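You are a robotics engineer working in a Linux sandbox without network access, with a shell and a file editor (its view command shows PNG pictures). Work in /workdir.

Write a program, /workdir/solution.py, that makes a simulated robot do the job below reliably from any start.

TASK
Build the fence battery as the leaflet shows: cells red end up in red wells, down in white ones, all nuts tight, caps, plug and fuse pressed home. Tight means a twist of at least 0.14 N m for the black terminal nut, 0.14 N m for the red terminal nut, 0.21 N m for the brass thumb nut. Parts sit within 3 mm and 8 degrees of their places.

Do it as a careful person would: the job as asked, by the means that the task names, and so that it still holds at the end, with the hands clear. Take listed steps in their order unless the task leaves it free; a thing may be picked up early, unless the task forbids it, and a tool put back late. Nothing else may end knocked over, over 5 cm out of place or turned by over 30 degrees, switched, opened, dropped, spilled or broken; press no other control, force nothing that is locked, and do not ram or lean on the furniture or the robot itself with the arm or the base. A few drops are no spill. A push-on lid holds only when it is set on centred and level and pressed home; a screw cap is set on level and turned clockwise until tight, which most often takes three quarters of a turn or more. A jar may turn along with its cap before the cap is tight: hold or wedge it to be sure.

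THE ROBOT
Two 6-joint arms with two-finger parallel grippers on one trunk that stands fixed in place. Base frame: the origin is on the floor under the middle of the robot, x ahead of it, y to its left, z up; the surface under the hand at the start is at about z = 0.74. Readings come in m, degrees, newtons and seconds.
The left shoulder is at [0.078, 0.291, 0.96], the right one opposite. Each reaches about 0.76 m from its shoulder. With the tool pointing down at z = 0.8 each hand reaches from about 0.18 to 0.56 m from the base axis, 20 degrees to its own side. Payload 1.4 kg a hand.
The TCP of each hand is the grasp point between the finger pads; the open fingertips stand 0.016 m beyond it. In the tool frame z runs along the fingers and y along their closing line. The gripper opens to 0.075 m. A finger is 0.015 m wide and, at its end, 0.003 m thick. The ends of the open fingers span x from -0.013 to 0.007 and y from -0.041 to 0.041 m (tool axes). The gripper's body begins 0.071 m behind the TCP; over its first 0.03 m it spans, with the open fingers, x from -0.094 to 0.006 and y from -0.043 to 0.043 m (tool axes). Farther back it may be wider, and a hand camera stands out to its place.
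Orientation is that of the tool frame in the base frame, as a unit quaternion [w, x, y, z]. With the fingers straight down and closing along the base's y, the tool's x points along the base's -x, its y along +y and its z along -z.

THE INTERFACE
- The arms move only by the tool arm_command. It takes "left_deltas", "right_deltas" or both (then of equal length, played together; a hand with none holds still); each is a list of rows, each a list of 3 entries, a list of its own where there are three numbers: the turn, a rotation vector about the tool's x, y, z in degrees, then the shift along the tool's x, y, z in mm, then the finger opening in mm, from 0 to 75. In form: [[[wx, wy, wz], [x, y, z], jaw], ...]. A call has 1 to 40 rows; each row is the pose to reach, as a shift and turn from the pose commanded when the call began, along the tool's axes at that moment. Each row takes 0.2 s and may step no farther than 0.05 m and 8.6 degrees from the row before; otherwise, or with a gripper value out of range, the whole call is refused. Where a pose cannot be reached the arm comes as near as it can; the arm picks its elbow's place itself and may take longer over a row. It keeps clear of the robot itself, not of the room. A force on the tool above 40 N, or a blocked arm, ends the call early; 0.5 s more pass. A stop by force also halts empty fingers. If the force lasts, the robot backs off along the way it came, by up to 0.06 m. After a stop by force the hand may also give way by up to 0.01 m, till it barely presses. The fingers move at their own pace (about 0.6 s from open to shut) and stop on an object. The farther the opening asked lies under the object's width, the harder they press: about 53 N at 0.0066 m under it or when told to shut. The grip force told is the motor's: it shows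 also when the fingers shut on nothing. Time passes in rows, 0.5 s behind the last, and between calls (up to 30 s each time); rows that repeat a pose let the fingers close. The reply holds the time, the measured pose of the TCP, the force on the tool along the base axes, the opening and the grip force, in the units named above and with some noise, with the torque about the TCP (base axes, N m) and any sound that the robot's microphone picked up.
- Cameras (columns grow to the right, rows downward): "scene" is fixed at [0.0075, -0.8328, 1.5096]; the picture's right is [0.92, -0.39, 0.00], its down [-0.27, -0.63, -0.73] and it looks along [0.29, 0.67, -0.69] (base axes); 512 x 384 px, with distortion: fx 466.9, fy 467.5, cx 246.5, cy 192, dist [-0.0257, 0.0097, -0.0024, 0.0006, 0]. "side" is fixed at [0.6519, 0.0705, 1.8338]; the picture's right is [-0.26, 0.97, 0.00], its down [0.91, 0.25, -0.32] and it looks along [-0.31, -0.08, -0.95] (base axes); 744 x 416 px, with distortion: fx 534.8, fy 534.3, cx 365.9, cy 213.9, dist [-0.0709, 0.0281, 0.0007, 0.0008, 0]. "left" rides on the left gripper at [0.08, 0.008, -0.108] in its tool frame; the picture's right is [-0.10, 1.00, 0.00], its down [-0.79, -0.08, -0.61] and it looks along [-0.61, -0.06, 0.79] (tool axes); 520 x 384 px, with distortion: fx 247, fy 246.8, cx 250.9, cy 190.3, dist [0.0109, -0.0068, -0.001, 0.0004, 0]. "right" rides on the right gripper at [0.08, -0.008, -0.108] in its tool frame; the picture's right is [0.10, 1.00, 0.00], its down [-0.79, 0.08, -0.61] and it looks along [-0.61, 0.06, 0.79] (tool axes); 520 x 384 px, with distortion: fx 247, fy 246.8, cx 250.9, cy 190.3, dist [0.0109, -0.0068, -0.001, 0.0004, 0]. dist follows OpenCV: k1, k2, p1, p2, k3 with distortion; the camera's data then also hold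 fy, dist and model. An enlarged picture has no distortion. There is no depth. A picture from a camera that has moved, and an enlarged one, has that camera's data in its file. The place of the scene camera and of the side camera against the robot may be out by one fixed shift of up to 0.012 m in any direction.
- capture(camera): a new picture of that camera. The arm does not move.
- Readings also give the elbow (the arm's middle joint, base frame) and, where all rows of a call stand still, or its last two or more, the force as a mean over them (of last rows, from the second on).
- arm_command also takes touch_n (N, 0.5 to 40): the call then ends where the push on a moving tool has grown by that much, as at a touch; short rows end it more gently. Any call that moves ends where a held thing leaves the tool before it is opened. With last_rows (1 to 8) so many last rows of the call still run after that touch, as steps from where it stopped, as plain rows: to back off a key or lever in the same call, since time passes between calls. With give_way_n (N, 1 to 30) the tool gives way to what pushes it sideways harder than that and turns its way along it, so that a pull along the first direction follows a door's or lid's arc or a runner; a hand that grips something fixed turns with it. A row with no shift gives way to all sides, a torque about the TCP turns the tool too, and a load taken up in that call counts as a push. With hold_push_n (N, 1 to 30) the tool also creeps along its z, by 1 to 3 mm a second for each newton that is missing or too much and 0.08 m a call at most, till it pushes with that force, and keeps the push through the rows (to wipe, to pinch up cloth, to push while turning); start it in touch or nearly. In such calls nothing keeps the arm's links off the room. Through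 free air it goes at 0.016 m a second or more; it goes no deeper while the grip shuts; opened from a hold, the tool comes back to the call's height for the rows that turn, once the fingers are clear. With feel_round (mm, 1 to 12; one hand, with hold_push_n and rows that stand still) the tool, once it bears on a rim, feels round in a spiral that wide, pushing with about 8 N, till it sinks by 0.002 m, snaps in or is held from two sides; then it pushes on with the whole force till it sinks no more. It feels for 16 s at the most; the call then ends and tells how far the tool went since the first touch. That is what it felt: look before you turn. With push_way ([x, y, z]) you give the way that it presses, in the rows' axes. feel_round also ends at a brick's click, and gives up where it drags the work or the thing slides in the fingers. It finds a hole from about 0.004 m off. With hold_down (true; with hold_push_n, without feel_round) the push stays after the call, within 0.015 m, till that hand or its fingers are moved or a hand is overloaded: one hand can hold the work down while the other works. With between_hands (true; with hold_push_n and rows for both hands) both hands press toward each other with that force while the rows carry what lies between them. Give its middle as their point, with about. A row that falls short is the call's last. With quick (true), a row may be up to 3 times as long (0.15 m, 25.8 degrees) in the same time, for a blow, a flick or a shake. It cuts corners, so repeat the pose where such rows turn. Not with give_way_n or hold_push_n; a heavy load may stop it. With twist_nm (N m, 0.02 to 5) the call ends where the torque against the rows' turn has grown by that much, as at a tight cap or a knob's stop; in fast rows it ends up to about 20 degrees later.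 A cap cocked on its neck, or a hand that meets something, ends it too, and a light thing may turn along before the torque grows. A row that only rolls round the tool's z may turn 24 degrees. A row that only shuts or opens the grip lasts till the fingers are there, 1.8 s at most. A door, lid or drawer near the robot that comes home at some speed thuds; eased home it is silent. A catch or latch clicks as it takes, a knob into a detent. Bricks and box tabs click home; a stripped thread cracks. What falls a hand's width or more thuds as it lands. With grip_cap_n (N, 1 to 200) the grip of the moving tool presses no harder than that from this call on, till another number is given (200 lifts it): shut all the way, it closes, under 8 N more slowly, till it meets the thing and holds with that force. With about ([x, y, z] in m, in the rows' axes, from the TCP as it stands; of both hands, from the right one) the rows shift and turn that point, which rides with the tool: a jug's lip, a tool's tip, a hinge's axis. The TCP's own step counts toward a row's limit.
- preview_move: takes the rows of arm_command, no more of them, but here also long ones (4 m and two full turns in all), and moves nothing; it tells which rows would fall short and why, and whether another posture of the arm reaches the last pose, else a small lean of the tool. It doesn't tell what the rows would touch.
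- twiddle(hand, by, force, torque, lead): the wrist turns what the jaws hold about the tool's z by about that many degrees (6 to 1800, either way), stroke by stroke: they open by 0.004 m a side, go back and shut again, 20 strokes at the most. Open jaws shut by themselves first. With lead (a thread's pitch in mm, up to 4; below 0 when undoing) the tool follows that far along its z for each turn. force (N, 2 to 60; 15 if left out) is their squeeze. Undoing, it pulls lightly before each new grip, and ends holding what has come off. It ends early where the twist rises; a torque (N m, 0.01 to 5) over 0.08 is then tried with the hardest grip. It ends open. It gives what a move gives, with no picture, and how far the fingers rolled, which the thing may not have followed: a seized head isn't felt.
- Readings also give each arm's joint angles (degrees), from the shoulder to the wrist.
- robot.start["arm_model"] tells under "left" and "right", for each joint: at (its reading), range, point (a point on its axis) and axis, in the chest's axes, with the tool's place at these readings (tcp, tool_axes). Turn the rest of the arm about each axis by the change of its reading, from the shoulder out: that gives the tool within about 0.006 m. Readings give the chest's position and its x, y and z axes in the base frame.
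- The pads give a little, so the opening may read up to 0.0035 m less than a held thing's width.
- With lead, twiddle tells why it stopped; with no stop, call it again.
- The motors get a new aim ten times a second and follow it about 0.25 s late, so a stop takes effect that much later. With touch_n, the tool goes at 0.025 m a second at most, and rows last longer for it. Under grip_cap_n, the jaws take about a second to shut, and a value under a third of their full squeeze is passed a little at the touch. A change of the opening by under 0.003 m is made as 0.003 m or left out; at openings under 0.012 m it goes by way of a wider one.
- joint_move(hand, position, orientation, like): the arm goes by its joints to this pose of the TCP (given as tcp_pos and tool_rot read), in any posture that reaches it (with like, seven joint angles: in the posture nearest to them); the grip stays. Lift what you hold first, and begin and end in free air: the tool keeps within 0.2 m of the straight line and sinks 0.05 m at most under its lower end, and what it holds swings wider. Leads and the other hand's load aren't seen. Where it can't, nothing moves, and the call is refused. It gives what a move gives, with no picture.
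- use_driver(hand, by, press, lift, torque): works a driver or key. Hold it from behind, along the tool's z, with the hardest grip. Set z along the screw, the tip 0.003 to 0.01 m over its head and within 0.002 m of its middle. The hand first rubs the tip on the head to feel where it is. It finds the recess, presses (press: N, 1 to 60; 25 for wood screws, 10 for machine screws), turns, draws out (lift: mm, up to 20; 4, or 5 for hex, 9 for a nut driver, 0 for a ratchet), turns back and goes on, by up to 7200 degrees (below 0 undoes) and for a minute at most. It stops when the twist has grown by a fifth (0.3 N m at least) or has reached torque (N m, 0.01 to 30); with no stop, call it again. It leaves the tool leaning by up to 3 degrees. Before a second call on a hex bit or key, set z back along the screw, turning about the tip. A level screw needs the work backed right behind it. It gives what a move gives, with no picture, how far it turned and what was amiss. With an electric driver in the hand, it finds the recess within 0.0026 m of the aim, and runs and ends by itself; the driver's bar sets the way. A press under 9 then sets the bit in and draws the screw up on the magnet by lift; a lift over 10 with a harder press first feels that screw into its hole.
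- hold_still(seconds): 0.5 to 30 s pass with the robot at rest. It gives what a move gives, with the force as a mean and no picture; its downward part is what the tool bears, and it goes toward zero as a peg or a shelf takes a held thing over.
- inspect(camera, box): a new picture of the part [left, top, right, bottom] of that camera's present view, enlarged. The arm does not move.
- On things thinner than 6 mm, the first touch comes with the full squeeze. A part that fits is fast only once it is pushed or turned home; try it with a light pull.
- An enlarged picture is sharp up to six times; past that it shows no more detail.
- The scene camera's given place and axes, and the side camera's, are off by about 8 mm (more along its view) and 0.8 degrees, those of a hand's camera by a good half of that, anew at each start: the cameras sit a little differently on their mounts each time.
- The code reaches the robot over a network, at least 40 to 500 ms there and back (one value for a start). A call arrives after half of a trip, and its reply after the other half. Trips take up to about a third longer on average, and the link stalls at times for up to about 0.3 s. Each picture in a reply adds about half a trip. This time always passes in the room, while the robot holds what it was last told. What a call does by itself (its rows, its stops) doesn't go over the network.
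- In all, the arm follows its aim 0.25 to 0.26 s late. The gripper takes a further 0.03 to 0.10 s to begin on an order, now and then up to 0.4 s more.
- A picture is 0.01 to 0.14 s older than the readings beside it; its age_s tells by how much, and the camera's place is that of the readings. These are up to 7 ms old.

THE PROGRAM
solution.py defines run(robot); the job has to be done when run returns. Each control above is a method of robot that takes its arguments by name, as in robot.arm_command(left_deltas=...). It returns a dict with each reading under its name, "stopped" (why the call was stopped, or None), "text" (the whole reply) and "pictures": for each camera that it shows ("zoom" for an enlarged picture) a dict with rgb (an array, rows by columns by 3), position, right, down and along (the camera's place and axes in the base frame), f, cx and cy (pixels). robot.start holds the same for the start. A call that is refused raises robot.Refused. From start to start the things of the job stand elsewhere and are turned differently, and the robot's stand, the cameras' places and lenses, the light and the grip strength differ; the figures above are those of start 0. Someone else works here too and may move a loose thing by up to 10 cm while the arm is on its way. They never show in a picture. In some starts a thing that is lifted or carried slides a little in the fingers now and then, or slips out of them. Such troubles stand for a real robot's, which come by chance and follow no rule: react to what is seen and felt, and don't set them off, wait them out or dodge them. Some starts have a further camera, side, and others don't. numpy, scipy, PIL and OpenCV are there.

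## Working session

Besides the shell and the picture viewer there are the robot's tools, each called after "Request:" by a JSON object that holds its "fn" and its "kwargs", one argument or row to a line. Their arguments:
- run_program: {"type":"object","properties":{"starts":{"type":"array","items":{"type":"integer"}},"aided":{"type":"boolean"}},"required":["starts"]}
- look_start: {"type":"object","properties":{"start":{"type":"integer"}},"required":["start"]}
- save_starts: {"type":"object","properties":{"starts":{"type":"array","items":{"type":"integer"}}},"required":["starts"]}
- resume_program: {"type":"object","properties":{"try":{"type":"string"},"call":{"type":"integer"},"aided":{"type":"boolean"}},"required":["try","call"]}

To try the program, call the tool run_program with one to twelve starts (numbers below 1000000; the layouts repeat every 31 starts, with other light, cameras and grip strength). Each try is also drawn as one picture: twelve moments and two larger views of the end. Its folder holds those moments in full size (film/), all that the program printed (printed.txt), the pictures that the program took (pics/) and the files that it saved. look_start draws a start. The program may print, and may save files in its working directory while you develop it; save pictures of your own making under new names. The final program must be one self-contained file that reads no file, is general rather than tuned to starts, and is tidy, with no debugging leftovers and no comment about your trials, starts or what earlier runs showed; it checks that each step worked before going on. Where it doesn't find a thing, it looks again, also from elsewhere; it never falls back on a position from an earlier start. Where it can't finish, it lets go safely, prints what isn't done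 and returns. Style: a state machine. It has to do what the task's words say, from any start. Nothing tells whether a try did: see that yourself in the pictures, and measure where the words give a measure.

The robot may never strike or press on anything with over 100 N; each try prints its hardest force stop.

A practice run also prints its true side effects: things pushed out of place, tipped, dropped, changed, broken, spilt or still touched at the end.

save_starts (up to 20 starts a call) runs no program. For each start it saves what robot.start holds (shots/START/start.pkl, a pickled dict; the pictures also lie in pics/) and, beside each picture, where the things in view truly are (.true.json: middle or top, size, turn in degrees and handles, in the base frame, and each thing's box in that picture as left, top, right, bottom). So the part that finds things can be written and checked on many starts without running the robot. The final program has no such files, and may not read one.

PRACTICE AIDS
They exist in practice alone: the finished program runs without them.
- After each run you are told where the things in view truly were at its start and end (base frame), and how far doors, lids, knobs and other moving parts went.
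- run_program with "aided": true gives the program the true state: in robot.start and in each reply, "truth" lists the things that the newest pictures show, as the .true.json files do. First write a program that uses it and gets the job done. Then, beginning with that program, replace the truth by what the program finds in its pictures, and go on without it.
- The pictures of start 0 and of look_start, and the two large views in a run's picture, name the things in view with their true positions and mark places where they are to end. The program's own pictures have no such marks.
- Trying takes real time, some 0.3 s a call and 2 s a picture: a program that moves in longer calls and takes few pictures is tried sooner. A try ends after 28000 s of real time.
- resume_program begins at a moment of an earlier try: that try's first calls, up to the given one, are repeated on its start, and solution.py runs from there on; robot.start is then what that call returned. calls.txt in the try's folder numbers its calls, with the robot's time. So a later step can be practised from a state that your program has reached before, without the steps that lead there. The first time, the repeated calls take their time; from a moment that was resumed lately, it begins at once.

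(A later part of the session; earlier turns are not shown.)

Request:
{"fn": "run_program", "kwargs": {
  "starts": [1,2,4,8,13,15,16,20,21,23]
}}

```text
start 1: the program ran to its end; ended at 2312 s after 1091 calls; force stops 0; side effects: none; picture: runs/038_start1/film.png
truly, at the start (base frame, m): cell holder middle [0.36, -0.178, 0.806], turned -88.0 degrees; lithium cell middle [0.504, 0.021, 0.784], turned -92.0 degrees; lithium cell middle [0.439, 0.023, 0.784], turned 88.0 degrees; lithium cell middle [0.505, 0.083, 0.784], turned -92.0 degrees; lithium cell middle [0.44, 0.085, 0.784], turned 88.0 degrees; lithium cell middle [0.507, 0.145, 0.784], turned -92.0 degrees; lithium cell middle [0.442, 0.147, 0.784], turned 88.0 degrees; lithium cell middle [0.509, 0.207, 0.784], turned -92.0 degrees; lithium cell middle [0.444, 0.208, 0.784], turned 88.0 degrees; copper link plate middle [0.393, -0.42, 0.757], turned -90.0 degrees; copper link plate middle [0.393, -0.54, 0.757], turned -90.0 degrees; clear terminal guard middle [0.518, -0.522, 0.767], turned -106.0 degrees; black terminal nut middle [0.309, 0.234, 0.759], turned 78.0 degrees; red terminal nut middle [0.357, 0.149, 0.759], turned -92.0 degrees; brass thumb nut middle [0.313, -0.384, 0.756], turned -90.0 degrees; white stud cap middle [0.275, -0.57, 0.758], turned 171.0 degrees
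truly, at the end (base frame, m): cell holder middle [0.36, -0.178, 0.806], turned -88.0 degrees; lithium cell middle [0.407, -0.101, 0.791], turned -89.0 degrees; lithium cell middle [0.409, -0.148, 0.791], turned 1.0 degrees; lithium cell middle [0.411, -0.205, 0.791], turned -89.0 degrees; lithium cell middle [0.413, -0.252, 0.791], turned -9.0 degrees; lithium cell middle [0.36, -0.103, 0.791], turned -119.0 degrees; lithium cell middle [0.362, -0.15, 0.791], turned 80.0 degrees; lithium cell middle [0.363, -0.206, 0.791], turned -109.0 degrees; lithium cell middle [0.365, -0.254, 0.791], turned 78.0 degrees; copper link plate middle [0.384, -0.125, 0.834], turned -88.0 degrees; copper link plate middle [0.388, -0.229, 0.834], turned -88.0 degrees; clear terminal guard middle [0.386, -0.176, 0.868], turned -89.0 degrees; black terminal nut middle [0.295, -0.082, 0.807], turned 90.0 degrees; red terminal nut middle [0.301, -0.278, 0.807], turned -153.0 degrees; brass thumb nut middle [0.384, -0.125, 0.849], turned -141.0 degrees; white stud cap middle [0.388, -0.229, 0.87], turned -86.0 degrees
Trouble: the cell, red end down does not sit in its place
Trouble: the right arm was stopped on its way

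start 2: the program ran to its end; ended at 3307 s after 1934 calls; force stops 1, the hardest at 40 N; side effects: none; picture: runs/038_start2/film.png
truly, at the start (base frame, m): cell holder middle [0.534, -0.084, 0.806], turned -91.0 degrees; lithium cell middle [0.637, 0.122, 0.784], turned -91.0 degrees; lithium cell middle [0.572, 0.123, 0.784], turned 89.0 degrees; lithium cell middle [0.638, 0.184, 0.784], turned -91.0 degrees; lithium cell middle [0.573, 0.185, 0.784], turned 89.0 degrees; lithium cell middle [0.639, 0.246, 0.784], turned -91.0 degrees; lithium cell middle [0.574, 0.247, 0.784], turned 89.0 degrees; lithium cell middle [0.64, 0.308, 0.784], turned -91.0 degrees; lithium cell middle [0.576, 0.309, 0.784], turned 89.0 degrees; copper link plate middle [0.548, -0.338, 0.757], turned -88.0 degrees; copper link plate middle [0.552, -0.458, 0.757], turned -88.0 degrees; clear terminal guard middle [0.687, -0.441, 0.768], turned 72.0 degrees; black terminal nut middle [0.491, 0.311, 0.759], turned -91.0 degrees; red terminal nut middle [0.489, 0.249, 0.759], turned -91.0 degrees; brass thumb nut middle [0.452, -0.285, 0.756], turned 136.0 degrees; white stud cap middle [0.444, -0.457, 0.758], turned 129.0 degrees
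truly, at the end (base frame, m): cell holder middle [0.533, -0.083, 0.806], turned -91.0 degrees; lithium cell middle [0.6, 0.137, 0.77], turned -165.0 degrees; lithium cell middle [0.584, -0.056, 0.791], turned 59.0 degrees; lithium cell middle [0.583, -0.113, 0.791], turned -121.0 degrees; lithium cell middle [0.582, -0.16, 0.791], turned -21.0 degrees; lithium cell middle [0.536, -0.008, 0.791], turned -131.0 degrees; lithium cell middle [0.535, -0.056, 0.791], turned 99.0 degrees; lithium cell middle [0.535, -0.111, 0.791], turned -131.0 degrees; lithium cell middle [0.534, -0.16, 0.791], turned 50.0 degrees; copper link plate middle [0.56, -0.032, 0.834], turned -87.0 degrees; copper link plate middle [0.559, -0.136, 0.834], turned -88.0 degrees; clear terminal guard middle [0.56, -0.083, 0.868], turned 89.0 degrees; black terminal nut middle [0.473, 0.015, 0.807], turned -101.0 degrees; red terminal nut middle [0.47, -0.181, 0.807], turned -131.0 degrees; brass thumb nut middle [0.56, -0.032, 0.849], turned 153.0 degrees; white stud cap middle [0.56, -0.032, 0.87], turned 152.0 degrees
Trouble: the left arm was stopped on its way
Trouble: no arm can take the cell, red end up where it lies
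Trouble: a cell, red end up was not found
Trouble: a cell, red end up was not found
Not done: cell, red end up; cell, red end up; cell, red end up; cell, red end up; cell, red end down; cell, red end down; cell, red end down; cell, red end down; link plate; link plate; brass thumb nut; brass thumb nut; guard; white cap; white cap; red terminal nut; black terminal nut; fuse; plug
Trouble: no arm can take the link plate where it lies
Trouble: no arm can take the link plate where it lies
Trouble: the fingers did not close on the brass thumb nut as they should
Trouble: the fingers did not close on the brass thumb nut as they should
Trouble: the white cap is not where it was seen

start 4: the program ran to its end; ended at 2713 s after 1186 calls; force stops 0; side effects: none; picture: runs/038_start4/film.png
truly, at the start (base frame, m): cell holder middle [0.496, -0.039, 0.806], turned -91.0 degrees; lithium cell middle [0.61, 0.174, 0.784], turned -85.0 degrees; lithium cell middle [0.545, 0.169, 0.784], turned 95.0 degrees; lithium cell middle [0.605, 0.235, 0.784], turned -85.0 degrees; lithium cell middle [0.54, 0.23, 0.784], turned 95.0 degrees; lithium cell middle [0.6, 0.297, 0.784], turned -85.0 degrees; lithium cell middle [0.535, 0.292, 0.784], turned 95.0 degrees; lithium cell middle [0.595, 0.359, 0.784], turned -85.0 degrees; lithium cell middle [0.53, 0.354, 0.784], turned 95.0 degrees; copper link plate middle [0.493, -0.27, 0.757], turned -90.0 degrees; copper link plate middle [0.493, -0.39, 0.757], turned -90.0 degrees; clear terminal guard middle [0.615, -0.395, 0.769], turned 80.0 degrees; black terminal nut middle [0.39, 0.356, 0.759], turned -174.0 degrees; red terminal nut middle [0.45, 0.285, 0.759], turned -85.0 degrees; brass thumb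 nut middle [0.385, -0.241, 0.756], turned 95.0 degrees; white stud cap middle [0.411, -0.432, 0.758], turned -152.0 degrees
truly, at the end (base frame, m): cell holder middle [0.496, -0.039, 0.806], turned -91.0 degrees; lithium cell middle [0.547, 0.037, 0.791], turned -173.0 degrees; lithium cell middle [0.547, -0.011, 0.791], turned 47.0 degrees; lithium cell middle [0.546, -0.067, 0.791], turned -164.0 degrees; lithium cell middle [0.545, -0.115, 0.791], turned 54.0 degrees; lithium cell middle [0.5, 0.037, 0.791], turned -124.0 degrees; lithium cell middle [0.498, -0.011, 0.791], turned 116.0 degrees; lithium cell middle [0.498, -0.066, 0.791], turned -134.0 degrees; lithium cell middle [0.498, -0.115, 0.791], turned 46.0 degrees; copper link plate middle [0.523, 0.013, 0.834], turned -87.0 degrees; copper link plate middle [0.521, -0.091, 0.834], turned 0.0 degrees; clear terminal guard middle [0.522, -0.038, 0.868], turned 88.0 degrees; black terminal nut middle [0.436, 0.06, 0.807], turned 152.0 degrees; red terminal nut middle [0.433, -0.136, 0.807], turned -133.0 degrees; brass thumb nut middle [0.523, 0.013, 0.849], turned 56.0 degrees; white stud cap middle [0.523, 0.013, 0.87], turned -27.0 degrees

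start 8: the program ran to its end; ended at 2202 s after 1138 calls; force stops 0; side effects: none; picture: runs/038_start8/film.png
truly, at the start (base frame, m): cell holder middle [0.442, -0.086, 0.806], turned -94.0 degrees; lithium cell middle [0.604, 0.123, 0.784], turned -91.0 degrees; lithium cell middle [0.54, 0.124, 0.784], turned 89.0 degrees; lithium cell middle [0.605, 0.185, 0.784], turned -91.0 degrees; lithium cell middle [0.54, 0.186, 0.784], turned 89.0 degrees; lithium cell middle [0.606, 0.247, 0.784], turned -91.0 degrees; lithium cell middle [0.541, 0.248, 0.784], turned 89.0 degrees; lithium cell middle [0.607, 0.309, 0.784], turned -91.0 degrees; lithium cell middle [0.542, 0.31, 0.784], turned 89.0 degrees; copper link plate middle [0.502, -0.334, 0.757], turned -90.0 degrees; copper link plate middle [0.502, -0.499, 0.757], turned 179.0 degrees; clear terminal guard middle [0.596, -0.394, 0.769], turned -90.0 degrees; black terminal nut middle [0.376, 0.331, 0.759], turned -131.0 degrees; red terminal nut middle [0.456, 0.249, 0.759], turned -91.0 degrees; brass thumb nut middle [0.4, -0.282, 0.756], turned -21.0 degrees; white stud cap middle [0.401, -0.524, 0.758], turned -164.0 degrees
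truly, at the end (base frame, m): cell holder middle [0.442, -0.086, 0.806], turned -94.0 degrees; lithium cell middle [0.497, -0.013, 0.791], turned -173.0 degrees; lithium cell middle [0.493, -0.061, 0.791], turned 59.0 degrees; lithium cell middle [0.49, -0.117, 0.791], turned -172.0 degrees; lithium cell middle [0.487, -0.164, 0.791], turned 37.0 degrees; lithium cell middle [0.449, -0.01, 0.791], turned -133.0 degrees; lithium cell middle [0.445, -0.058, 0.791], turned 107.0 degrees; lithium cell middle [0.442, -0.113, 0.791], turned -133.0 degrees; lithium cell middle [0.439, -0.162, 0.791], turned 48.0 degrees; copper link plate middle [0.471, -0.036, 0.834], turned -94.0 degrees; copper link plate middle [0.465, -0.139, 0.834], turned 176.0 degrees; clear terminal guard middle [0.468, -0.086, 0.868], turned -95.0 degrees; black terminal nut middle [0.386, 0.016, 0.807], turned -153.0 degrees; red terminal nut middle [0.374, -0.18, 0.807], turned -147.0 degrees; brass thumb nut middle [0.471, -0.036, 0.849], turned -29.0 degrees; white stud cap middle [0.464, -0.14, 0.87], turned -86.0 degrees
Trouble: the cell, red end down does not sit in its place

start 13: the program ran to its end; ended at 2350 s after 1258 calls; force stops 0; side effects: none; picture: runs/038_start13/film.png
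truly, at the start (base frame, m): cell holder middle [0.341, -0.192, 0.806], turned -90.0 degrees; lithium cell middle [0.494, 0.013, 0.784], turned -89.0 degrees; lithium cell middle [0.429, 0.012, 0.784], turned 91.0 degrees; lithium cell middle [0.493, 0.075, 0.784], turned -89.0 degrees; lithium cell middle [0.428, 0.074, 0.784], turned 91.0 degrees; lithium cell middle [0.492, 0.137, 0.784], turned -89.0 degrees; lithium cell middle [0.427, 0.136, 0.784], turned 91.0 degrees; lithium cell middle [0.491, 0.199, 0.784], turned -89.0 degrees; lithium cell middle [0.426, 0.198, 0.784], turned 91.0 degrees; copper link plate middle [0.402, -0.429, 0.757], turned -90.0 degrees; copper link plate middle [0.439, -0.619, 0.757], turned 180.0 degrees; clear terminal guard middle [0.517, -0.45, 0.767], turned 96.0 degrees; black terminal nut middle [0.341, 0.197, 0.759], turned -89.0 degrees; red terminal nut middle [0.342, 0.135, 0.759], turned -89.0 degrees; brass thumb nut middle [0.285, -0.379, 0.756], turned -86.0 degrees; white stud cap middle [0.286, -0.584, 0.758], turned 60.0 degrees
truly, at the end (base frame, m): cell holder middle [0.341, -0.192, 0.806], turned -90.0 degrees; lithium cell middle [0.391, -0.116, 0.791], turned -89.0 degrees; lithium cell middle [0.391, -0.164, 0.791], turned -8.0 degrees; lithium cell middle [0.391, -0.22, 0.791], turned -89.0 degrees; lithium cell middle [0.391, -0.268, 0.791], turned -9.0 degrees; lithium cell middle [0.342, -0.116, 0.791], turned -99.0 degrees; lithium cell middle [0.343, -0.164, 0.791], turned 81.0 degrees; lithium cell middle [0.343, -0.22, 0.791], turned -119.0 degrees; lithium cell middle [0.343, -0.268, 0.791], turned 81.0 degrees; copper link plate middle [0.367, -0.14, 0.834], turned -90.0 degrees; copper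 link plate middle [0.367, -0.244, 0.834], turned -90.0 degrees; clear terminal guard middle [0.368, -0.191, 0.868], turned 90.0 degrees; black terminal nut middle [0.279, -0.094, 0.807], turned -129.0 degrees; red terminal nut middle [0.279, -0.29, 0.807], turned -114.0 degrees; brass thumb nut middle [0.367, -0.14, 0.849], turned -92.0 degrees; white stud cap middle [0.367, -0.244, 0.87], turned 116.0 degrees
Trouble: the right arm was stopped on its way
Trouble: the link plate left the fingers
Trouble: the right arm was stopped on its way
Trouble: the black terminal nut is not where it was seen

start 15: the program ran to its end; ended at 2413 s after 1123 calls; force stops 1, the hardest at 40 N; side effects: none; picture: runs/038_start15/film.png
truly, at the start (base frame, m): cell holder middle [0.491, -0.192, 0.806], turned -91.0 degrees; lithium cell middle [0.582, 0.021, 0.784], turned -96.0 degrees; lithium cell middle [0.517, 0.028, 0.784], turned 84.0 degrees; lithium cell middle [0.588, 0.083, 0.784], turned -96.0 degrees; lithium cell middle [0.523, 0.089, 0.784], turned 84.0 degrees; lithium cell middle [0.594, 0.145, 0.784], turned -96.0 degrees; lithium cell middle [0.529, 0.151, 0.784], turned 84.0 degrees; lithium cell middle [0.6, 0.206, 0.784], turned -96.0 degrees; lithium cell middle [0.535, 0.213, 0.784], turned 84.0 degrees; copper link plate middle [0.483, -0.434, 0.757], turned -91.0 degrees; copper link plate middle [0.48, -0.554, 0.757], turned -91.0 degrees; clear terminal guard middle [0.587, -0.556, 0.768], turned -99.0 degrees; black terminal nut middle [0.451, 0.221, 0.759], turned -96.0 degrees; red terminal nut middle [0.445, 0.16, 0.759], turned -96.0 degrees; brass thumb nut middle [0.403, -0.396, 0.756], turned -91.0 degrees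; white stud cap middle [0.384, -0.548, 0.758], turned 40.0 degrees
truly, at the end (base frame, m): cell holder middle [0.491, -0.192, 0.806], turned -91.0 degrees; lithium cell middle [0.542, -0.117, 0.791], turned -86.0 degrees; lithium cell middle [0.541, -0.165, 0.791], turned -7.0 degrees; lithium cell middle [0.54, -0.222, 0.791], turned -97.0 degrees; lithium cell middle [0.538, -0.269, 0.791], turned -7.0 degrees; lithium cell middle [0.494, -0.115, 0.791], turned -117.0 degrees; lithium cell middle [0.493, -0.164, 0.791], turned 83.0 degrees; lithium cell middle [0.492, -0.22, 0.791], turned 144.0 degrees; lithium cell middle [0.491, -0.268, 0.791], turned 44.0 degrees; copper link plate middle [0.518, -0.141, 0.834], turned -1.0 degrees; copper link plate middle [0.516, -0.244, 0.834], turned -92.0 degrees; clear terminal guard middle [0.517, -0.191, 0.868], turned -93.0 degrees; black terminal nut middle [0.431, -0.092, 0.807], turned -141.0 degrees; red terminal nut middle [0.427, -0.288, 0.807], turned -161.0 degrees; brass thumb nut middle [0.518, -0.14, 0.849], turned -38.0 degrees; white stud cap middle [0.518, -0.14, 0.87], turned 87.0 degrees

start 16: the program ran to its end; ended at 2247 s after 1114 calls; force stops 0; side effects: none; picture: runs/038_start16/film.png
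truly, at the start (base frame, m): cell holder middle [0.409, -0.032, 0.806], turned -95.0 degrees; lithium cell middle [0.536, 0.176, 0.784], turned -93.0 degrees; lithium cell middle [0.471, 0.179, 0.784], turned 87.0 degrees; lithium cell middle [0.539, 0.238, 0.784], turned -93.0 degrees; lithium cell middle [0.474, 0.241, 0.784], turned 87.0 degrees; lithium cell middle [0.542, 0.3, 0.784], turned -93.0 degrees; lithium cell middle [0.477, 0.303, 0.784], turned 87.0 degrees; lithium cell middle [0.544, 0.362, 0.784], turned -93.0 degrees; lithium cell middle [0.479, 0.365, 0.784], turned 87.0 degrees; copper link plate middle [0.443, -0.27, 0.757], turned -90.0 degrees; copper link plate middle [0.443, -0.39, 0.757], turned -90.0 degrees; clear terminal guard middle [0.538, -0.33, 0.769], turned -90.0 degrees; black terminal nut middle [0.395, 0.369, 0.759], turned -93.0 degrees; red terminal nut middle [0.392, 0.307, 0.759], turned -93.0 degrees; brass thumb nut middle [0.333, -0.234, 0.756], turned 39.0 degrees; white stud cap middle [0.363, -0.358, 0.758], turned -90.0 degrees
truly, at the end (base frame, m): cell holder middle [0.409, -0.032, 0.806], turned -95.0 degrees; lithium cell middle [0.466, 0.039, 0.791], turned -58.0 degrees; lithium cell middle [0.461, -0.008, 0.791], turned 48.0 degrees; lithium cell middle [0.457, -0.064, 0.791], turned 172.0 degrees; lithium cell middle [0.453, -0.112, 0.791], turned 42.0 degrees; lithium cell middle [0.418, 0.043, 0.791], turned -137.0 degrees; lithium cell middle [0.414, -0.004, 0.791], turned 123.0 degrees; lithium cell middle [0.409, -0.06, 0.791], turned -147.0 degrees; lithium cell middle [0.405, -0.108, 0.791], turned 82.0 degrees; copper link plate middle [0.439, 0.017, 0.834], turned -4.0 degrees; copper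 link plate middle [0.431, -0.086, 0.834], turned -5.0 degrees; clear terminal guard middle [0.435, -0.036, 0.868], turned -96.0 degrees; black terminal nut middle [0.356, 0.071, 0.807], turned -133.0 degrees; red terminal nut middle [0.339, -0.125, 0.807], turned -162.0 degrees; brass thumb nut middle [0.439, 0.017, 0.849], turned 10.0 degrees; white stud cap middle [0.439, 0.017, 0.87], turned -78.0 degrees
Trouble: the fingers did not close on the brass thumb nut as they should

start 20: the program ran to its end; ended at 2052 s after 1033 calls; force stops 0; side effects: none; picture: runs/038_start20/film.png
truly, at the start (base frame, m): cell holder middle [0.434, -0.079, 0.806], turned -82.0 degrees; lithium cell middle [0.543, 0.124, 0.784], turned -90.0 degrees; lithium cell middle [0.478, 0.124, 0.784], turned 90.0 degrees; lithium cell middle [0.543, 0.186, 0.784], turned -90.0 degrees; lithium cell middle [0.478, 0.186, 0.784], turned 90.0 degrees; lithium cell middle [0.543, 0.248, 0.784], turned -90.0 degrees; lithium cell middle [0.478, 0.248, 0.784], turned 90.0 degrees; lithium cell middle [0.543, 0.31, 0.784], turned -90.0 degrees; lithium cell middle [0.478, 0.31, 0.784], turned 90.0 degrees; copper link plate middle [0.443, -0.32, 0.757], turned -90.0 degrees; copper link plate middle [0.443, -0.44, 0.757], turned -90.0 degrees; clear terminal guard middle [0.577, -0.457, 0.769], turned 70.0 degrees; black terminal nut middle [0.379, 0.325, 0.759], turned 114.0 degrees; red terminal nut middle [0.393, 0.248, 0.759], turned -90.0 degrees; brass thumb nut middle [0.369, -0.302, 0.756], turned 111.0 degrees; white stud cap middle [0.363, -0.408, 0.758], turned -90.0 degrees
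truly, at the end (base frame, m): cell holder middle [0.435, -0.079, 0.806], turned -82.0 degrees; lithium cell middle [0.473, 0.004, 0.791], turned 177.0 degrees; lithium cell middle [0.48, -0.043, 0.791], turned 67.0 degrees; lithium cell middle [0.488, -0.098, 0.791], turned -163.0 degrees; lithium cell middle [0.495, -0.146, 0.791], turned 66.0 degrees; lithium cell middle [0.426, -0.003, 0.791], turned -113.0 degrees; lithium cell middle [0.433, -0.051, 0.791], turned 126.0 degrees; lithium cell middle [0.441, -0.106, 0.791], turned -123.0 degrees; lithium cell middle [0.448, -0.154, 0.791], turned 37.0 degrees; copper link plate middle [0.453, -0.023, 0.834], turned -82.0 degrees; copper link plate middle [0.468, -0.126, 0.834], turned -81.0 degrees; clear terminal guard middle [0.461, -0.074, 0.868], turned 100.0 degrees; black terminal nut middle [0.38, 0.326, 0.759], turned 118.0 degrees; red terminal nut middle [0.388, -0.185, 0.807], turned -132.0 degrees; brass thumb nut middle [0.453, -0.023, 0.849], turned 153.0 degrees; white stud cap middle [0.453, -0.023, 0.87], turned 6.0 degrees
Trouble: the fingers did not close on the black terminal nut as they should
Trouble: the black terminal nut is not where it was seen
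Trouble: the black terminal nut is not where it was seen
Trouble: no arm can take the black terminal nut where it lies
Not done: black terminal nut; fuse; plug

start 21: the program ran to its end; ended at 3023 s after 1228 calls; force stops 0; side effects: none; picture: runs/038_start21/film.png
truly, at the start (base frame, m): cell holder middle [0.49, -0.122, 0.806], turned -88.0 degrees; lithium cell middle [0.594, 0.076, 0.784], turned -91.0 degrees; lithium cell middle [0.529, 0.077, 0.784], turned 89.0 degrees; lithium cell middle [0.595, 0.138, 0.784], turned -91.0 degrees; lithium cell middle [0.53, 0.139, 0.784], turned 89.0 degrees; lithium cell middle [0.595, 0.2, 0.784], turned -91.0 degrees; lithium cell middle [0.53, 0.201, 0.784], turned 89.0 degrees; lithium cell middle [0.596, 0.262, 0.784], turned -91.0 degrees; lithium cell middle [0.531, 0.263, 0.784], turned 89.0 degrees; copper link plate middle [0.489, -0.358, 0.757], turned -92.0 degrees; copper link plate middle [0.485, -0.477, 0.757], turned -92.0 degrees; clear terminal guard middle [0.582, -0.421, 0.769], turned -92.0 degrees; black terminal nut middle [0.362, 0.284, 0.759], turned 125.0 degrees; red terminal nut middle [0.445, 0.202, 0.759], turned -91.0 degrees; brass thumb nut middle [0.392, -0.337, 0.756], turned -7.0 degrees; white stud cap middle [0.386, -0.465, 0.758], turned 151.0 degrees
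truly, at the end (base frame, m): cell holder middle [0.49, -0.122, 0.806], turned -88.0 degrees; lithium cell middle [0.537, -0.044, 0.791], turned -133.0 degrees; lithium cell middle [0.539, -0.092, 0.791], turned 148.0 degrees; lithium cell middle [0.541, -0.148, 0.791], turned -125.0 degrees; lithium cell middle [0.543, -0.196, 0.791], turned -37.0 degrees; lithium cell middle [0.489, -0.045, 0.791], turned -119.0 degrees; lithium cell middle [0.49, -0.094, 0.791], turned 103.0 degrees; lithium cell middle [0.493, -0.149, 0.791], turned -122.0 degrees; lithium cell middle [0.495, -0.197, 0.791], turned 60.0 degrees; copper link plate middle [0.514, -0.069, 0.834], turned -87.0 degrees; copper link plate middle [0.517, -0.173, 0.834], turned -88.0 degrees; clear terminal guard middle [0.516, -0.12, 0.868], turned -89.0 degrees; black terminal nut middle [0.424, -0.026, 0.807], turned 104.0 degrees; red terminal nut middle [0.431, -0.222, 0.807], turned -132.0 degrees; brass thumb nut middle [0.514, -0.069, 0.849], turned 23.0 degrees; white stud cap middle [0.518, -0.173, 0.87], turned 159.0 degrees
Trouble: the cell, red end down left the fingers

start 23: the program ran to its end; ended at 2589 s after 1288 calls; force stops 1, the hardest at 40 N; side effects: none; picture: runs/038_start23/film.png
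truly, at the start (base frame, m): cell holder middle [0.5, -0.12, 0.806], turned -87.0 degrees; lithium cell middle [0.646, 0.075, 0.784], turned -90.0 degrees; lithium cell middle [0.581, 0.075, 0.784], turned 90.0 degrees; lithium cell middle [0.646, 0.137, 0.784], turned -90.0 degrees; lithium cell middle [0.581, 0.137, 0.784], turned 90.0 degrees; lithium cell middle [0.645, 0.199, 0.784], turned -90.0 degrees; lithium cell middle [0.58, 0.199, 0.784], turned 90.0 degrees; lithium cell middle [0.645, 0.261, 0.784], turned -90.0 degrees; lithium cell middle [0.58, 0.261, 0.784], turned 90.0 degrees; copper link plate middle [0.542, -0.32, 0.757], turned 98.0 degrees; copper link plate middle [0.547, -0.564, 0.757], turned 85.0 degrees; clear terminal guard middle [0.652, -0.424, 0.769], turned -88.0 degrees; black terminal nut middle [0.401, 0.28, 0.759], turned -22.0 degrees; red terminal nut middle [0.495, 0.198, 0.759], turned -90.0 degrees; brass thumb nut middle [0.439, -0.315, 0.756], turned -110.0 degrees; white stud cap middle [0.441, -0.484, 0.758], turned 123.0 degrees
truly, at the end (base frame, m): cell holder middle [0.5, -0.12, 0.806], turned -87.0 degrees; lithium cell middle [0.546, -0.041, 0.791], turned -156.0 degrees; lithium cell middle [0.548, -0.089, 0.791], turned 74.0 degrees; lithium cell middle [0.551, -0.145, 0.791], turned -116.0 degrees; lithium cell middle [0.553, -0.193, 0.791], turned -16.0 degrees; lithium cell middle [0.497, -0.044, 0.791], turned -126.0 degrees; lithium cell middle [0.5, -0.092, 0.791], turned 104.0 degrees; lithium cell middle [0.503, -0.147, 0.791], turned -126.0 degrees; lithium cell middle [0.506, -0.196, 0.791], turned 64.0 degrees; copper link plate middle [0.523, -0.067, 0.834], turned 93.0 degrees; copper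 link plate middle [0.528, -0.171, 0.834], turned 94.0 degrees; clear terminal guard middle [0.526, -0.117, 0.868], turned -88.0 degrees; black terminal nut middle [0.433, -0.026, 0.807], turned -48.0 degrees; red terminal nut middle [0.443, -0.221, 0.807], turned -136.0 degrees; brass thumb nut middle [0.523, -0.067, 0.849], turned -114.0 degrees; white stud cap middle [0.528, -0.171, 0.87], turned 117.0 degrees
Trouble: the fingers did not close on the brass thumb nut as they should
Trouble: the right arm was stopped on its way
```

```bash
cd /workdir && for d in runs/038_*; do echo "### $d"; grep -n -E "TROUBLE|SKIPPED|    !" $d/log.txt | cut -c1-220; done; ls runs/038_start1 runs/038_start1/film | head -40
```

```text
### runs/038_start1
268:TROUBLE the cell, red end down does not sit in its place
485:    ! 531 1055.8 stopped in row 17 (right hand): the torque grew by the amount asked; the commanded pose is now the measured one []
600:    ! 632 1305.5 stopped in row 17 (right hand): the torque grew by the amount asked; the commanded pose is now the measured one []
657:    ! 684 1413.6 stopped in row 8 (right hand): the held thing left the tool; the commanded pose is now the measured one []
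658:TROUBLE the right arm was stopped on its way
847:    ! 869 1815.8 stopped in row 21 (right hand): the torque grew by the amount asked; the commanded pose is now the measured one []
999:    ! 1005 2133.0 stopped in row 3 (right hand): the torque grew by the amount asked; the commanded pose is now the measured one []
### runs/038_start13
310:    ! 375 648.8 stopped in row 5 (right hand): the held thing left the tool; the commanded pose is now the measured one []
311:TROUBLE the right arm was stopped on its way
328:    ! 403 689.9 stopped in row 8 (right hand): the held thing left the tool; the commanded pose is now the measured one []
331:TROUBLE the link plate left the fingers
351:    ! 434 733.5 stopped in row 4 (right hand): the held thing left the tool; the commanded pose is now the measured one []
352:TROUBLE the right arm was stopped on its way
524:    ! 607 1086.8 stopped in row 17 (right hand): the torque grew by the amount asked; the commanded pose is now the measured one []
639:    ! 708 1319.4 stopped in row 16 (right hand): the torque grew by the amount asked; the commanded pose is now the measured one []
980:    ! 1009 1871.0 stopped in row 4 (right hand): the torque grew by the amount asked; the commanded pose is now the measured one []
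1000:TROUBLE the black terminal nut is not where it was seen
1153:    ! 1171 2189.3 stopped in row 3 (left hand): the torque grew by the amount asked; the commanded pose is now the measured one []
1231:    ! 1246 2328.6 None ['right hand out of reach, approached as far as the arm can']
### runs/038_start15
211:    ! 282 526.6 stopped in row 4 (right hand): the force on the tool passed its limit at 40 N (the readings are from after the stop); the commanded pose is now the measured one []
504:    ! 569 1157.0 stopped in row 4 (right hand): the torque grew by the amount asked; the commanded pose is now the measured one []
621:    ! 673 1409.1 stopped in row 16 (right hand): the torque grew by the amount asked; the commanded pose is now the measured one []
848:    ! 888 1888.5 stopped in row 25 (right hand): the torque grew by the amount asked; the commanded pose is now the measured one []
995:    ! 1018 2197.5 stopped in row 6 (right hand): the torque grew by the amount asked; the commanded pose is now the measured one []
### runs/038_start16
470:TROUBLE the fingers did not close on the brass thumb nut as they should
520:    ! 546 1029.9 stopped in row 4 (left hand): the torque grew by the amount asked; the commanded pose is now the measured one []
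534:    ! 559 1050.5 stopped in row 2 (left hand): the torque grew by the amount asked; the commanded pose is now the measured one []
649:    ! 664 1297.0 stopped in row 17 (right hand): the torque grew by the amount asked; the commanded pose is now the measured one []
899:    ! 890 1776.0 stopped in row 5 (right hand): the torque grew by the amount asked; the commanded pose is now the measured one []
1038:    ! 1012 2044.1 stopped in row 14 (left hand): the torque grew by the amount asked; the commanded pose is now the measured one []
### runs/038_start2
64:    ! 126 198.3 stopped in row 5 (left hand): the held thing left the tool; the commanded pose is now the measured one []
65:TROUBLE the left arm was stopped on its way
75:TROUBLE no arm can take the cell, red end up where it lies
95:TROUBLE a cell, red end up was not found
115:TROUBLE a cell, red end up was not found
116:SKIPPED cell, red end up
293:    ! 761 1101.2 stopped in row 4 (right hand): the force on the tool passed its limit at 40 N (the readings are from after the stop); the commanded pose is now the measured one []
383:TROUBLE no arm can take the link plate where it lies
392:TROUBLE no arm can take the link plate where it lies
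531:TROUBLE the fingers did not close on the brass thumb nut as they should
691:    ! 1243 1937.4 stopped in row 3 (left hand): the torque grew by the amount asked; the commanded pose is now the measured one []
815:TROUBLE the fingers did not close on the brass thumb nut as they should
895:    ! 1432 2329.6 stopped in row 11 (right hand): the torque grew by the amount asked; the commanded pose is now the measured one []
951:TROUBLE the white cap is not where it was seen
985:    ! 1566 2535.0 stopped in row 12 (right hand): the arm was blocked; the commanded pose is now the measured one []
1024:    ! 1602 2597.7 stopped in row 12 (right hand): the arm was blocked; the commanded pose is now the measured one []
1145:    ! 1713 2854.8 stopped in row 24 (right hand): the torque grew by the amount asked; the commanded pose is now the measured one []
1292:    ! 1846 3147.2 stopped in row 17 (left hand): the torque grew by the amount asked; the commanded pose is now the measured one []
1333:    ! 1885 3219.6 stopped in row 12 (left hand): the arm was blocked; the commanded pose is now the measured one []
1372:    ! 1922 3283.8 stopped in row 11 (left hand): the arm was blocked; the commanded pose is now the measured one []
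### runs/038_start20
519:    ! 555 1049.8 stopped in row 15 (right hand): the torque grew by the amount asked; the commanded pose is now the measured one []
637:    ! 664 1308.0 stopped in row 15 (right hand): the torque grew by the amount asked; the commanded pose is now the measured one []
869:    ! 879 1769.7 stopped in row 22 (right hand): the torque grew by the amount asked; the commanded pose is now the measured one []
892:TROUBLE the fingers did not close on the black terminal nut as they should
905:TROUBLE the black terminal nut is not where it was seen
918:TROUBLE the black terminal nut is not where it was seen
928:TROUBLE no arm can take the black terminal nut where it lies
929:SKIPPED black terminal nut
### runs/038_start21
255:    ! 324 732.4 stopped in row 4 (right hand): the held thing left the tool; the commanded pose is now the measured one []
257:TROUBLE the cell, red end down left the fingers
582:    ! 644 1528.2 stopped in row 20 (right hand): the torque grew by the amount asked; the commanded pose is now the measured one []
734:    ! 777 1885.3 stopped in row 18 (right hand): the torque grew by the amount asked; the commanded pose is now the measured one []
968:    ! 991 2425.2 stopped in row 22 (right hand): the torque grew by the amount asked; the commanded pose is now the measured one []
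1119:    ! 1124 2770.0 stopped in row 11 (left hand): the torque grew by the amount asked; the commanded pose is now the measured one []
1160:    ! 1161 2854.7 stopped in row 12 (left hand): the arm was blocked; the commanded pose is now the measured one []
### runs/038_start23
175:    ! 244 430.4 stopped in row 4 (left hand): the force on the tool passed its limit at 40 N (the readings are from after the stop); the commanded pose is now the measured one []
568:TROUBLE the fingers did not close on the brass thumb nut as they should
600:    ! 674 1289.8 stopped in row 8 (right hand): the torque grew by the amount asked; the commanded pose is now the measured one []
753:    ! 812 1596.7 stopped in row 12 (right hand): the torque grew by the amount asked; the commanded pose is now the measured one []
824:    ! 880 1722.4 stopped in row 13 (right hand): the arm was blocked; the commanded pose is now the measured one []
982:    ! 1026 2048.0 stopped in row 25 (right hand): the torque grew by the amount asked; the commanded pose is now the measured one []
1137:    ! 1169 2364.4 stopped in row 14 (left hand): the torque grew by the amount asked; the commanded pose is now the measured one []
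1177:    ! 1207 2435.9 stopped in row 12 (left hand): the arm was blocked; the commanded pose is now the measured one []
1202:    ! 1230 2484.7 stopped in row 5 (right hand): the held thing left the tool; the commanded pose is now the measured one []
1203:TROUBLE the right arm was stopped on its way
### runs/038_start4
555:    ! 602 1302.1 stopped in row 3 (left hand): the torque grew by the amount asked; the commanded pose is now the measured one []
714:    ! 747 1658.5 stopped in row 14 (right hand): the torque grew by the amount asked; the commanded pose is now the measured one []
786:    ! 815 1808.8 stopped in row 12 (right hand): the arm was blocked; the commanded pose is now the measured one []
825:    ! 852 1888.5 stopped in row 13 (right hand): the arm was blocked; the commanded pose is now the measured one []
953:    ! 974 2215.6 stopped in row 15 (right hand): the torque grew by the amount asked; the commanded pose is now the measured one []
1095:    ! 1102 2534.2 stopped in row 13 (left hand): the torque grew by the amount asked; the commanded pose is now the measured one []
1172:    ! 1174 2685.8 stopped in row 12 (left hand): the arm was blocked; the commanded pose is now the measured one []
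### runs/038_start8
238:TROUBLE the cell, red end down does not sit in its place
545:    ! 577 1030.1 stopped in row 13 (right hand): the torque grew by the amount asked; the commanded pose is now the measured one []
559:    ! 590 1050.7 stopped in row 3 (right hand): the torque grew by the amount asked; the commanded pose is now the measured one []
674:    ! 693 1288.2 stopped in row 15 (right hand): the torque grew by the amount asked; the commanded pose is now the measured one []
689:    ! 707 1312.1 stopped in row 3 (right hand): the torque grew by the amount asked; the commanded pose is now the measured one []
927:    ! 928 1771.6 stopped in row 19 (right hand): the torque grew by the amount asked; the commanded pose is now the measured one []
1067:    ! 1051 2033.9 stopped in row 12 (left hand): the torque grew by the amount asked; the commanded pose is now the measured one []
runs/038_start1:
calls.txt
ck_0.pkl
ck_1001.pkl
ck_1007.pkl
ck_1015.pkl
ck_1017.pkl
ck_1021.pkl
ck_1028.pkl
ck_1040.pkl
ck_1041.pkl
ck_1049.pkl
ck_1052.pkl
ck_1054.pkl
ck_1058.pkl
ck_1064.pkl
ck_1076.pkl
ck_1077.pkl
ck_1085.pkl
ck_1088.pkl
ck_109.pkl
ck_1090.pkl
ck_113.pkl
ck_123.pkl
ck_135.pkl
ck_138.pkl
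ck_141.pkl
ck_143.pkl
ck_146.pkl
ck_156.pkl
ck_167.pkl
ck_170.pkl
ck_173.pkl
ck_175.pkl
ck_179.pkl
ck_187.pkl
ck_199.pkl
ck_202.pkl
ck_205.pkl
ck_207.pkl
```

View /workdir/runs/038_start1/film.png

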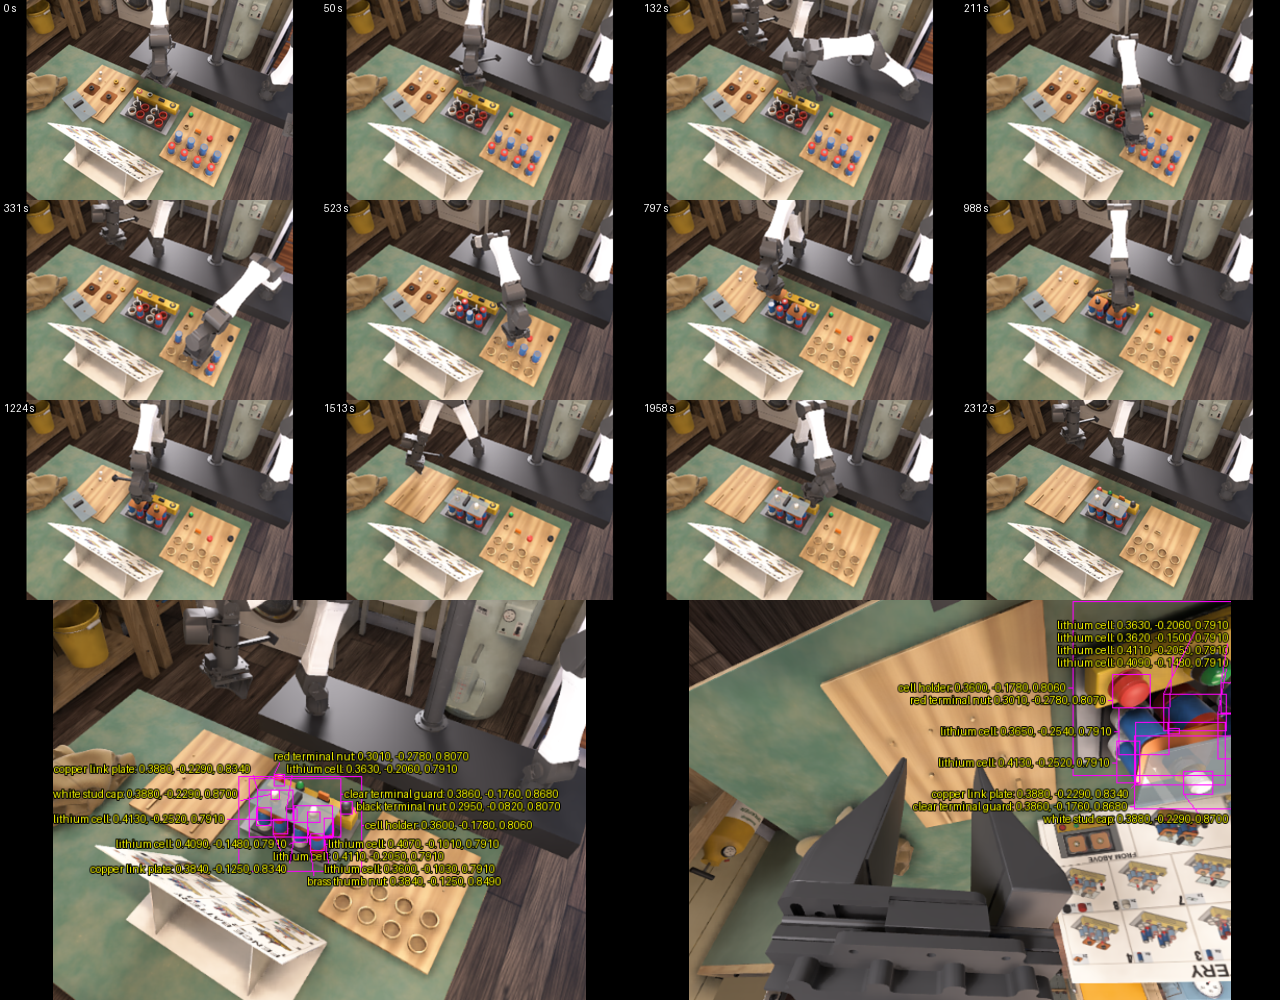

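```bash
cd /workdir && sed -n 52,118p runs/038_start2/log.txt | cut -c1-200; echo; sed -n 878,935p runs/038_start20/log.txt | cut -c1-200; grep -n "locate black" runs/038_start20/log.txt
```

```text
== choose cell, red end up call 111 t 158 cpu 39
== approach cell, red end up call 111 t 158 cpu 39
  plan cell, red end up left final cost 3.7 tilt 45 open 52 rel 46 head -10>-80 sweep 0 hold 54.9
  anchor left adrift False [ 0.5  0.2  0.4 -0.  -0.1  0. ] dt 0.7
  sight 51 0.74 (fit 0.76) [ 0.8  1.2 -2.6  0.2  0.3  0. ]
== grasp cell, red end up call 114 t 169 cpu 40
  glide [ 1.8  0.2  3.1 -0.1 -0.6 -0.1] F [ 0.6 -0.6  0.7]
  sight 52 0.54 (fit 0.75) [ 1.2 -1.1 -3.1  0.  -0.2 -0. ]
  shut 30.8 56N [ 0.  -0.3  0.1  0.  -0.   0. ]
  glide [ 1.4 -0.2 -2.6 -0.1 -0.1 -0. ] F [ 2.4 -0.7 -1.7]
  inhand 53 0.75 0.79 n181 [ 0.2  0.3  0.2 -0.2  0.   0.2] y 0.3 open 30.8
== insert cell, red end up call 125 t 196 cpu 40
    ! 126 198.3 stopped in row 5 (left hand): the held thing left the tool; the commanded pose is now the measured one []
TROUBLE the left arm was stopped on its way
== recover cell, red end up call 126 t 198 cpu 40
  anchor left adrift False [ 0.8  0.6  1.2  0.1 -0.2  0. ] dt 0.8
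  glide [ 0.3 -0.5 -1.5  0.1 -0.  -0.1] F [ 2.9 -1.   0.1]
== choose cell, red end up call 131 t 206 cpu 40
== search cell, red end up call 131 t 206 cpu 40
  locate cell, red end up scores 0.58 0.16 0.06 0.05 0.03 0.03 (array([101., 394.,   7.]), 0) (array([ 83., 194.,  25.]), 98) (array([ 99., 334.,   8.]), 0) (array([ 99., 270.,   7.]), 0)
  locate cpu 1.6
== choose cell, red end up call 145 t 219 cpu 42
== approach cell, red end up call 145 t 219 cpu 42
TROUBLE no arm can take the cell, red end up where it lies
== recover cell, red end up call 145 t 219 cpu 43
== choose cell, red end up call 145 t 219 cpu 43
== search cell, red end up call 145 t 219 cpu 43
  anchor left adrift False [ 1.4 -0.7 -0.2 -0.1 -0.3 -0. ] dt 2.6
  locate cell, red end up scores 0.25 0.08 0.07 0.07 0.04 (array([101., 394.,   7.]), 0) None (array([ 99., 334.,   8.]), 0) (array([ 99., 270.,   7.]), 0)
  locate cpu 1.7
  locate cell, red end up scores 0.21 0.11 0.07 0.01 (array([101., 394.,   7.]), 0) None (array([ 99., 334.,   8.]), 0) (array([ 99., 270.,   7.]), 0)
  locate cpu 1.3
  anchor right adrift False [ 1.6 -2.8 -3.1 -0.1 -0.5  1.1] dt 164.2
  locate cell, red end up scores  (array([101., 394.,   7.]), 0) None (array([ 99., 334.,   8.]), 0) (array([ 99., 270.,   7.]), 0)
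  locate cpu 0.1
  locate cell, red end up scores 0.25 0.07 0.02 0.02 0.02 (array([101., 394.,   7.]), 0) None (array([ 99., 334.,   8.]), 0) (array([ 99., 270.,   7.]), 0)
  locate cpu 1.0
  locate cell, red end up scores  (array([101., 394.,   7.]), 0) None (array([ 99., 334.,   8.]), 0) (array([ 99., 270.,   7.]), 0)
  locate cpu 0.1
  locate cell, red end up scores 0.16 0.07 0.03 0.02 0.00 (array([101., 394.,   7.]), 0) None (array([ 99., 334.,   8.]), 0) (array([ 99., 270.,   7.]), 0)
  locate cpu 1.1
  locate cell, red end up scores  (array([101., 394.,   7.]), 0) None (array([ 99., 334.,   8.]), 0) (array([ 99., 270.,   7.]), 0)
  locate cpu 0.1
TROUBLE a cell, red end up was not found
== recover cell, red end up call 357 t 471 cpu 53
== choose cell, red end up call 357 t 471 cpu 53
== search cell, red end up call 357 t 471 cpu 53
  anchor right adrift False [ 0.1  0.1  0.1 -0.1 -0.1 -0. ] dt 0.9
  anchor left adrift False [-2.9 -0.6 -1.3  0.   0.5  0.7] dt 43.2
  locate cell, red end up scores 0.24 0.17 0.07 0.05 0.02 (array([101., 394.,   7.]), 0) None (array([ 99., 334.,   8.]), 0) (array([ 99., 270.,   7.]), 0)
  locate cpu 0.9
  locate cell, red end up scores 0.24 0.15 0.06 0.03 0.01 (array([101., 394.,   7.]), 0) None (array([ 99., 334.,   8.]), 0) (array([ 99., 270.,   7.]), 0)
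  locate cpu 1.1
  locate cell, red end up scores  (array([101., 394.,   7.]), 0) None (array([ 99., 334.,   8.]), 0) (array([ 99., 270.,   7.]), 0)
  locate cpu 0.1
  locate cell, red end up scores 0.24 0.07 0.06 0.02 0.01 0.01 (array([101., 394.,   7.]), 0) None (array([ 99., 334.,   8.]), 0) (array([ 99., 270.,   7.]), 0)
  locate cpu 1.0
  locate cell, red end up scores  (array([101., 394.,   7.]), 0) None (array([ 99., 334.,   8.]), 0) (array([ 99., 270.,   7.]), 0)
  locate cpu 0.1
  locate cell, red end up scores 0.14 0.10 0.03 0.01 0.00 (array([101., 394.,   7.]), 0) None (array([ 99., 334.,   8.]), 0) (array([ 99., 270.,   7.]), 0)
  locate cpu 1.1
  locate cell, red end up scores  (array([101., 394.,   7.]), 0) None (array([ 99., 334.,   8.]), 0) (array([ 99., 270.,   7.]), 0)
  locate cpu 0.1
TROUBLE a cell, red end up was not found
SKIPPED cell, red end up
== choose cell, red end up call 570 t 726 cpu 62
== approach cell, red end up call 570 t 726 cpu 62

  glide [ 2.4 -0.2  0.1  0.1 -0.2  0. ] F [-0.4 -0.6  0.3]
== check red terminal nut call 889 t 1793 cpu 87
  holder 359 0.65 n808 [-0.3  0.4 -0.1  0.1 -0.   0. ]
  sight 360 0.55 (fit 0.70) [-0.3  0.3  0.2 -0.2  0.  -0. ]
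  RESTING [-0.3  0.3 -0.6 -0.1  0.  -0. ]
== choose black terminal nut call 891 t 1793 cpu 88
== approach black terminal nut call 891 t 1793 cpu 88
  plan black terminal nut left final cost 0.6 tilt 15 open 47 rel 41 head 50>-3 sweep 0 hold 3.3
  anchor left adrift False [-0.9  0.2 -0.5 -0.1  0.1  0.3] dt 0.8
  sight 361 0.67 (fit 0.70) [-1.   1.2  1.1  0.1  0.1  0. ]
== grasp black terminal nut call 895 t 1801 cpu 88
  glide [-0.5 -0.9 -0.5 -0.2  0.1  0. ] F [-0.4 -0.5 -0.3]
  sight 362 0.63 (fit 0.65) [-0.3 -0.7  1.2  0.  -0.   0. ]
  shut 46.6 0N [ 1.8 -0.9  0.2 -0.4 -0.4  0.1]
TROUBLE the fingers did not close on the black terminal nut as they should
== recover black terminal nut call 900 t 1817 cpu 88
  anchor left adrift False [ 0.2  0.   0.1  0.   0.  -0. ] dt 0.9
  glide [-0.2 -0.2 -1.1  0.1 -0.  -0. ] F [0.4 1.1 0.8]
== choose black terminal nut call 903 t 1823 cpu 88
== search black terminal nut call 903 t 1823 cpu 88
  locate black terminal nut scores 0.61 0.58 0.48 (array([128., 480.,  12.]), 82)
  locate cpu 3.5
== choose black terminal nut call 917 t 1838 cpu 92
== approach black terminal nut call 917 t 1838 cpu 92
  plan black terminal nut left via cost 9.6 tilt 8 open 47 rel 41 head -2>-86 sweep 0 hold 11.0
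  anchor left adrift False [ 0.5  0.6  0.1  0.  -0.1 -0.1] dt 0.8
  sight 370 0.08 (fit 0.15) [ 8.2 -6.1  0.2  0.4 -1.5 -3.3]
TROUBLE the black terminal nut is not where it was seen
== recover black terminal nut call 920 t 1844 cpu 92
  anchor left adrift False [ 0.4  0.2  0.   0.  -0.1  0. ] dt 1.2
  glide [-1.3 -0.1 -4.1 -0.1  0.3 -0. ] F [ 2.6  0.1 -0.8]
== choose black terminal nut call 923 t 1851 cpu 93
== search black terminal nut call 923 t 1851 cpu 93
  locate black terminal nut scores 0.48 0.47 0.46 0.45 0.44 0.35 (array([119., 480.,  12.]), 91)
  locate cpu 4.2
== choose black terminal nut call 937 t 1865 cpu 97
== approach black terminal nut call 937 t 1865 cpu 97
  plan black terminal nut left via cost 1.6 tilt 46 open 47 rel 41 head 0>60 sweep 0 hold 4.8
  anchor left adrift False [ 0.2  0.6  0.1  0.1 -0.  -0. ] dt 0.8
  sight 378 0.12 (fit 0.27) [-1.4  9.1  0.7 -0.1  0.7  5.6]
TROUBLE the black terminal nut is not where it was seen
== recover black terminal nut call 940 t 1873 cpu 98
  anchor left adrift False [-0.1 -0.  -0.1 -0.1  0.  -0. ] dt 1.3
  glide [ 1.6  0.2  0.9  0.2 -0.2  0.1] F [-1.   0.9 -0.7]
== choose black terminal nut call 943 t 1880 cpu 98
== search black terminal nut call 943 t 1880 cpu 98
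  locate black terminal nut scores 0.73 0.61 0.60 0.39 0.34 0.11 (array([249., 470.,  15.]), 98)
  locate cpu 4.1
== choose black terminal nut call 957 t 1895 cpu 102
== approach black terminal nut call 957 t 1895 cpu 102
TROUBLE no arm can take the black terminal nut where it lies
SKIPPED black terminal nut
== choose fuse call 957 t 1895 cpu 102
== approach fuse call 957 t 1895 cpu 102
  plan fuse left final cost 0.4 tilt 15 open 48 rel 42 head -0>7 sweep 0 hold 16.8
  anchor left adrift False [ 0.3 -0.3  0.1 -0.1 -0.1  0.3] dt 0.9
  sight 386 0.40 (fit 0.44) [-2.3  3.2  0.6 -0.  -0.1 -1.7]
== grasp fuse call 960 t 1902 cpu 103
41:  locate black terminal nut scores 0.85 0.57 0.33 0.33 0.24 (array([  3., 410.,   8.]), 0)
48:  locate black terminal nut scores  (array([  3., 410.,   8.]), 0)
898:  locate black terminal nut scores 0.61 0.58 0.48 (array([128., 480.,  12.]), 82)
911:  locate black terminal nut scores 0.48 0.47 0.46 0.45 0.44 0.35 (array([119., 480.,  12.]), 91)
924:  locate black terminal nut scores 0.73 0.61 0.60 0.39 0.34 0.11 (array([249., 470.,  15.]), 98)
```

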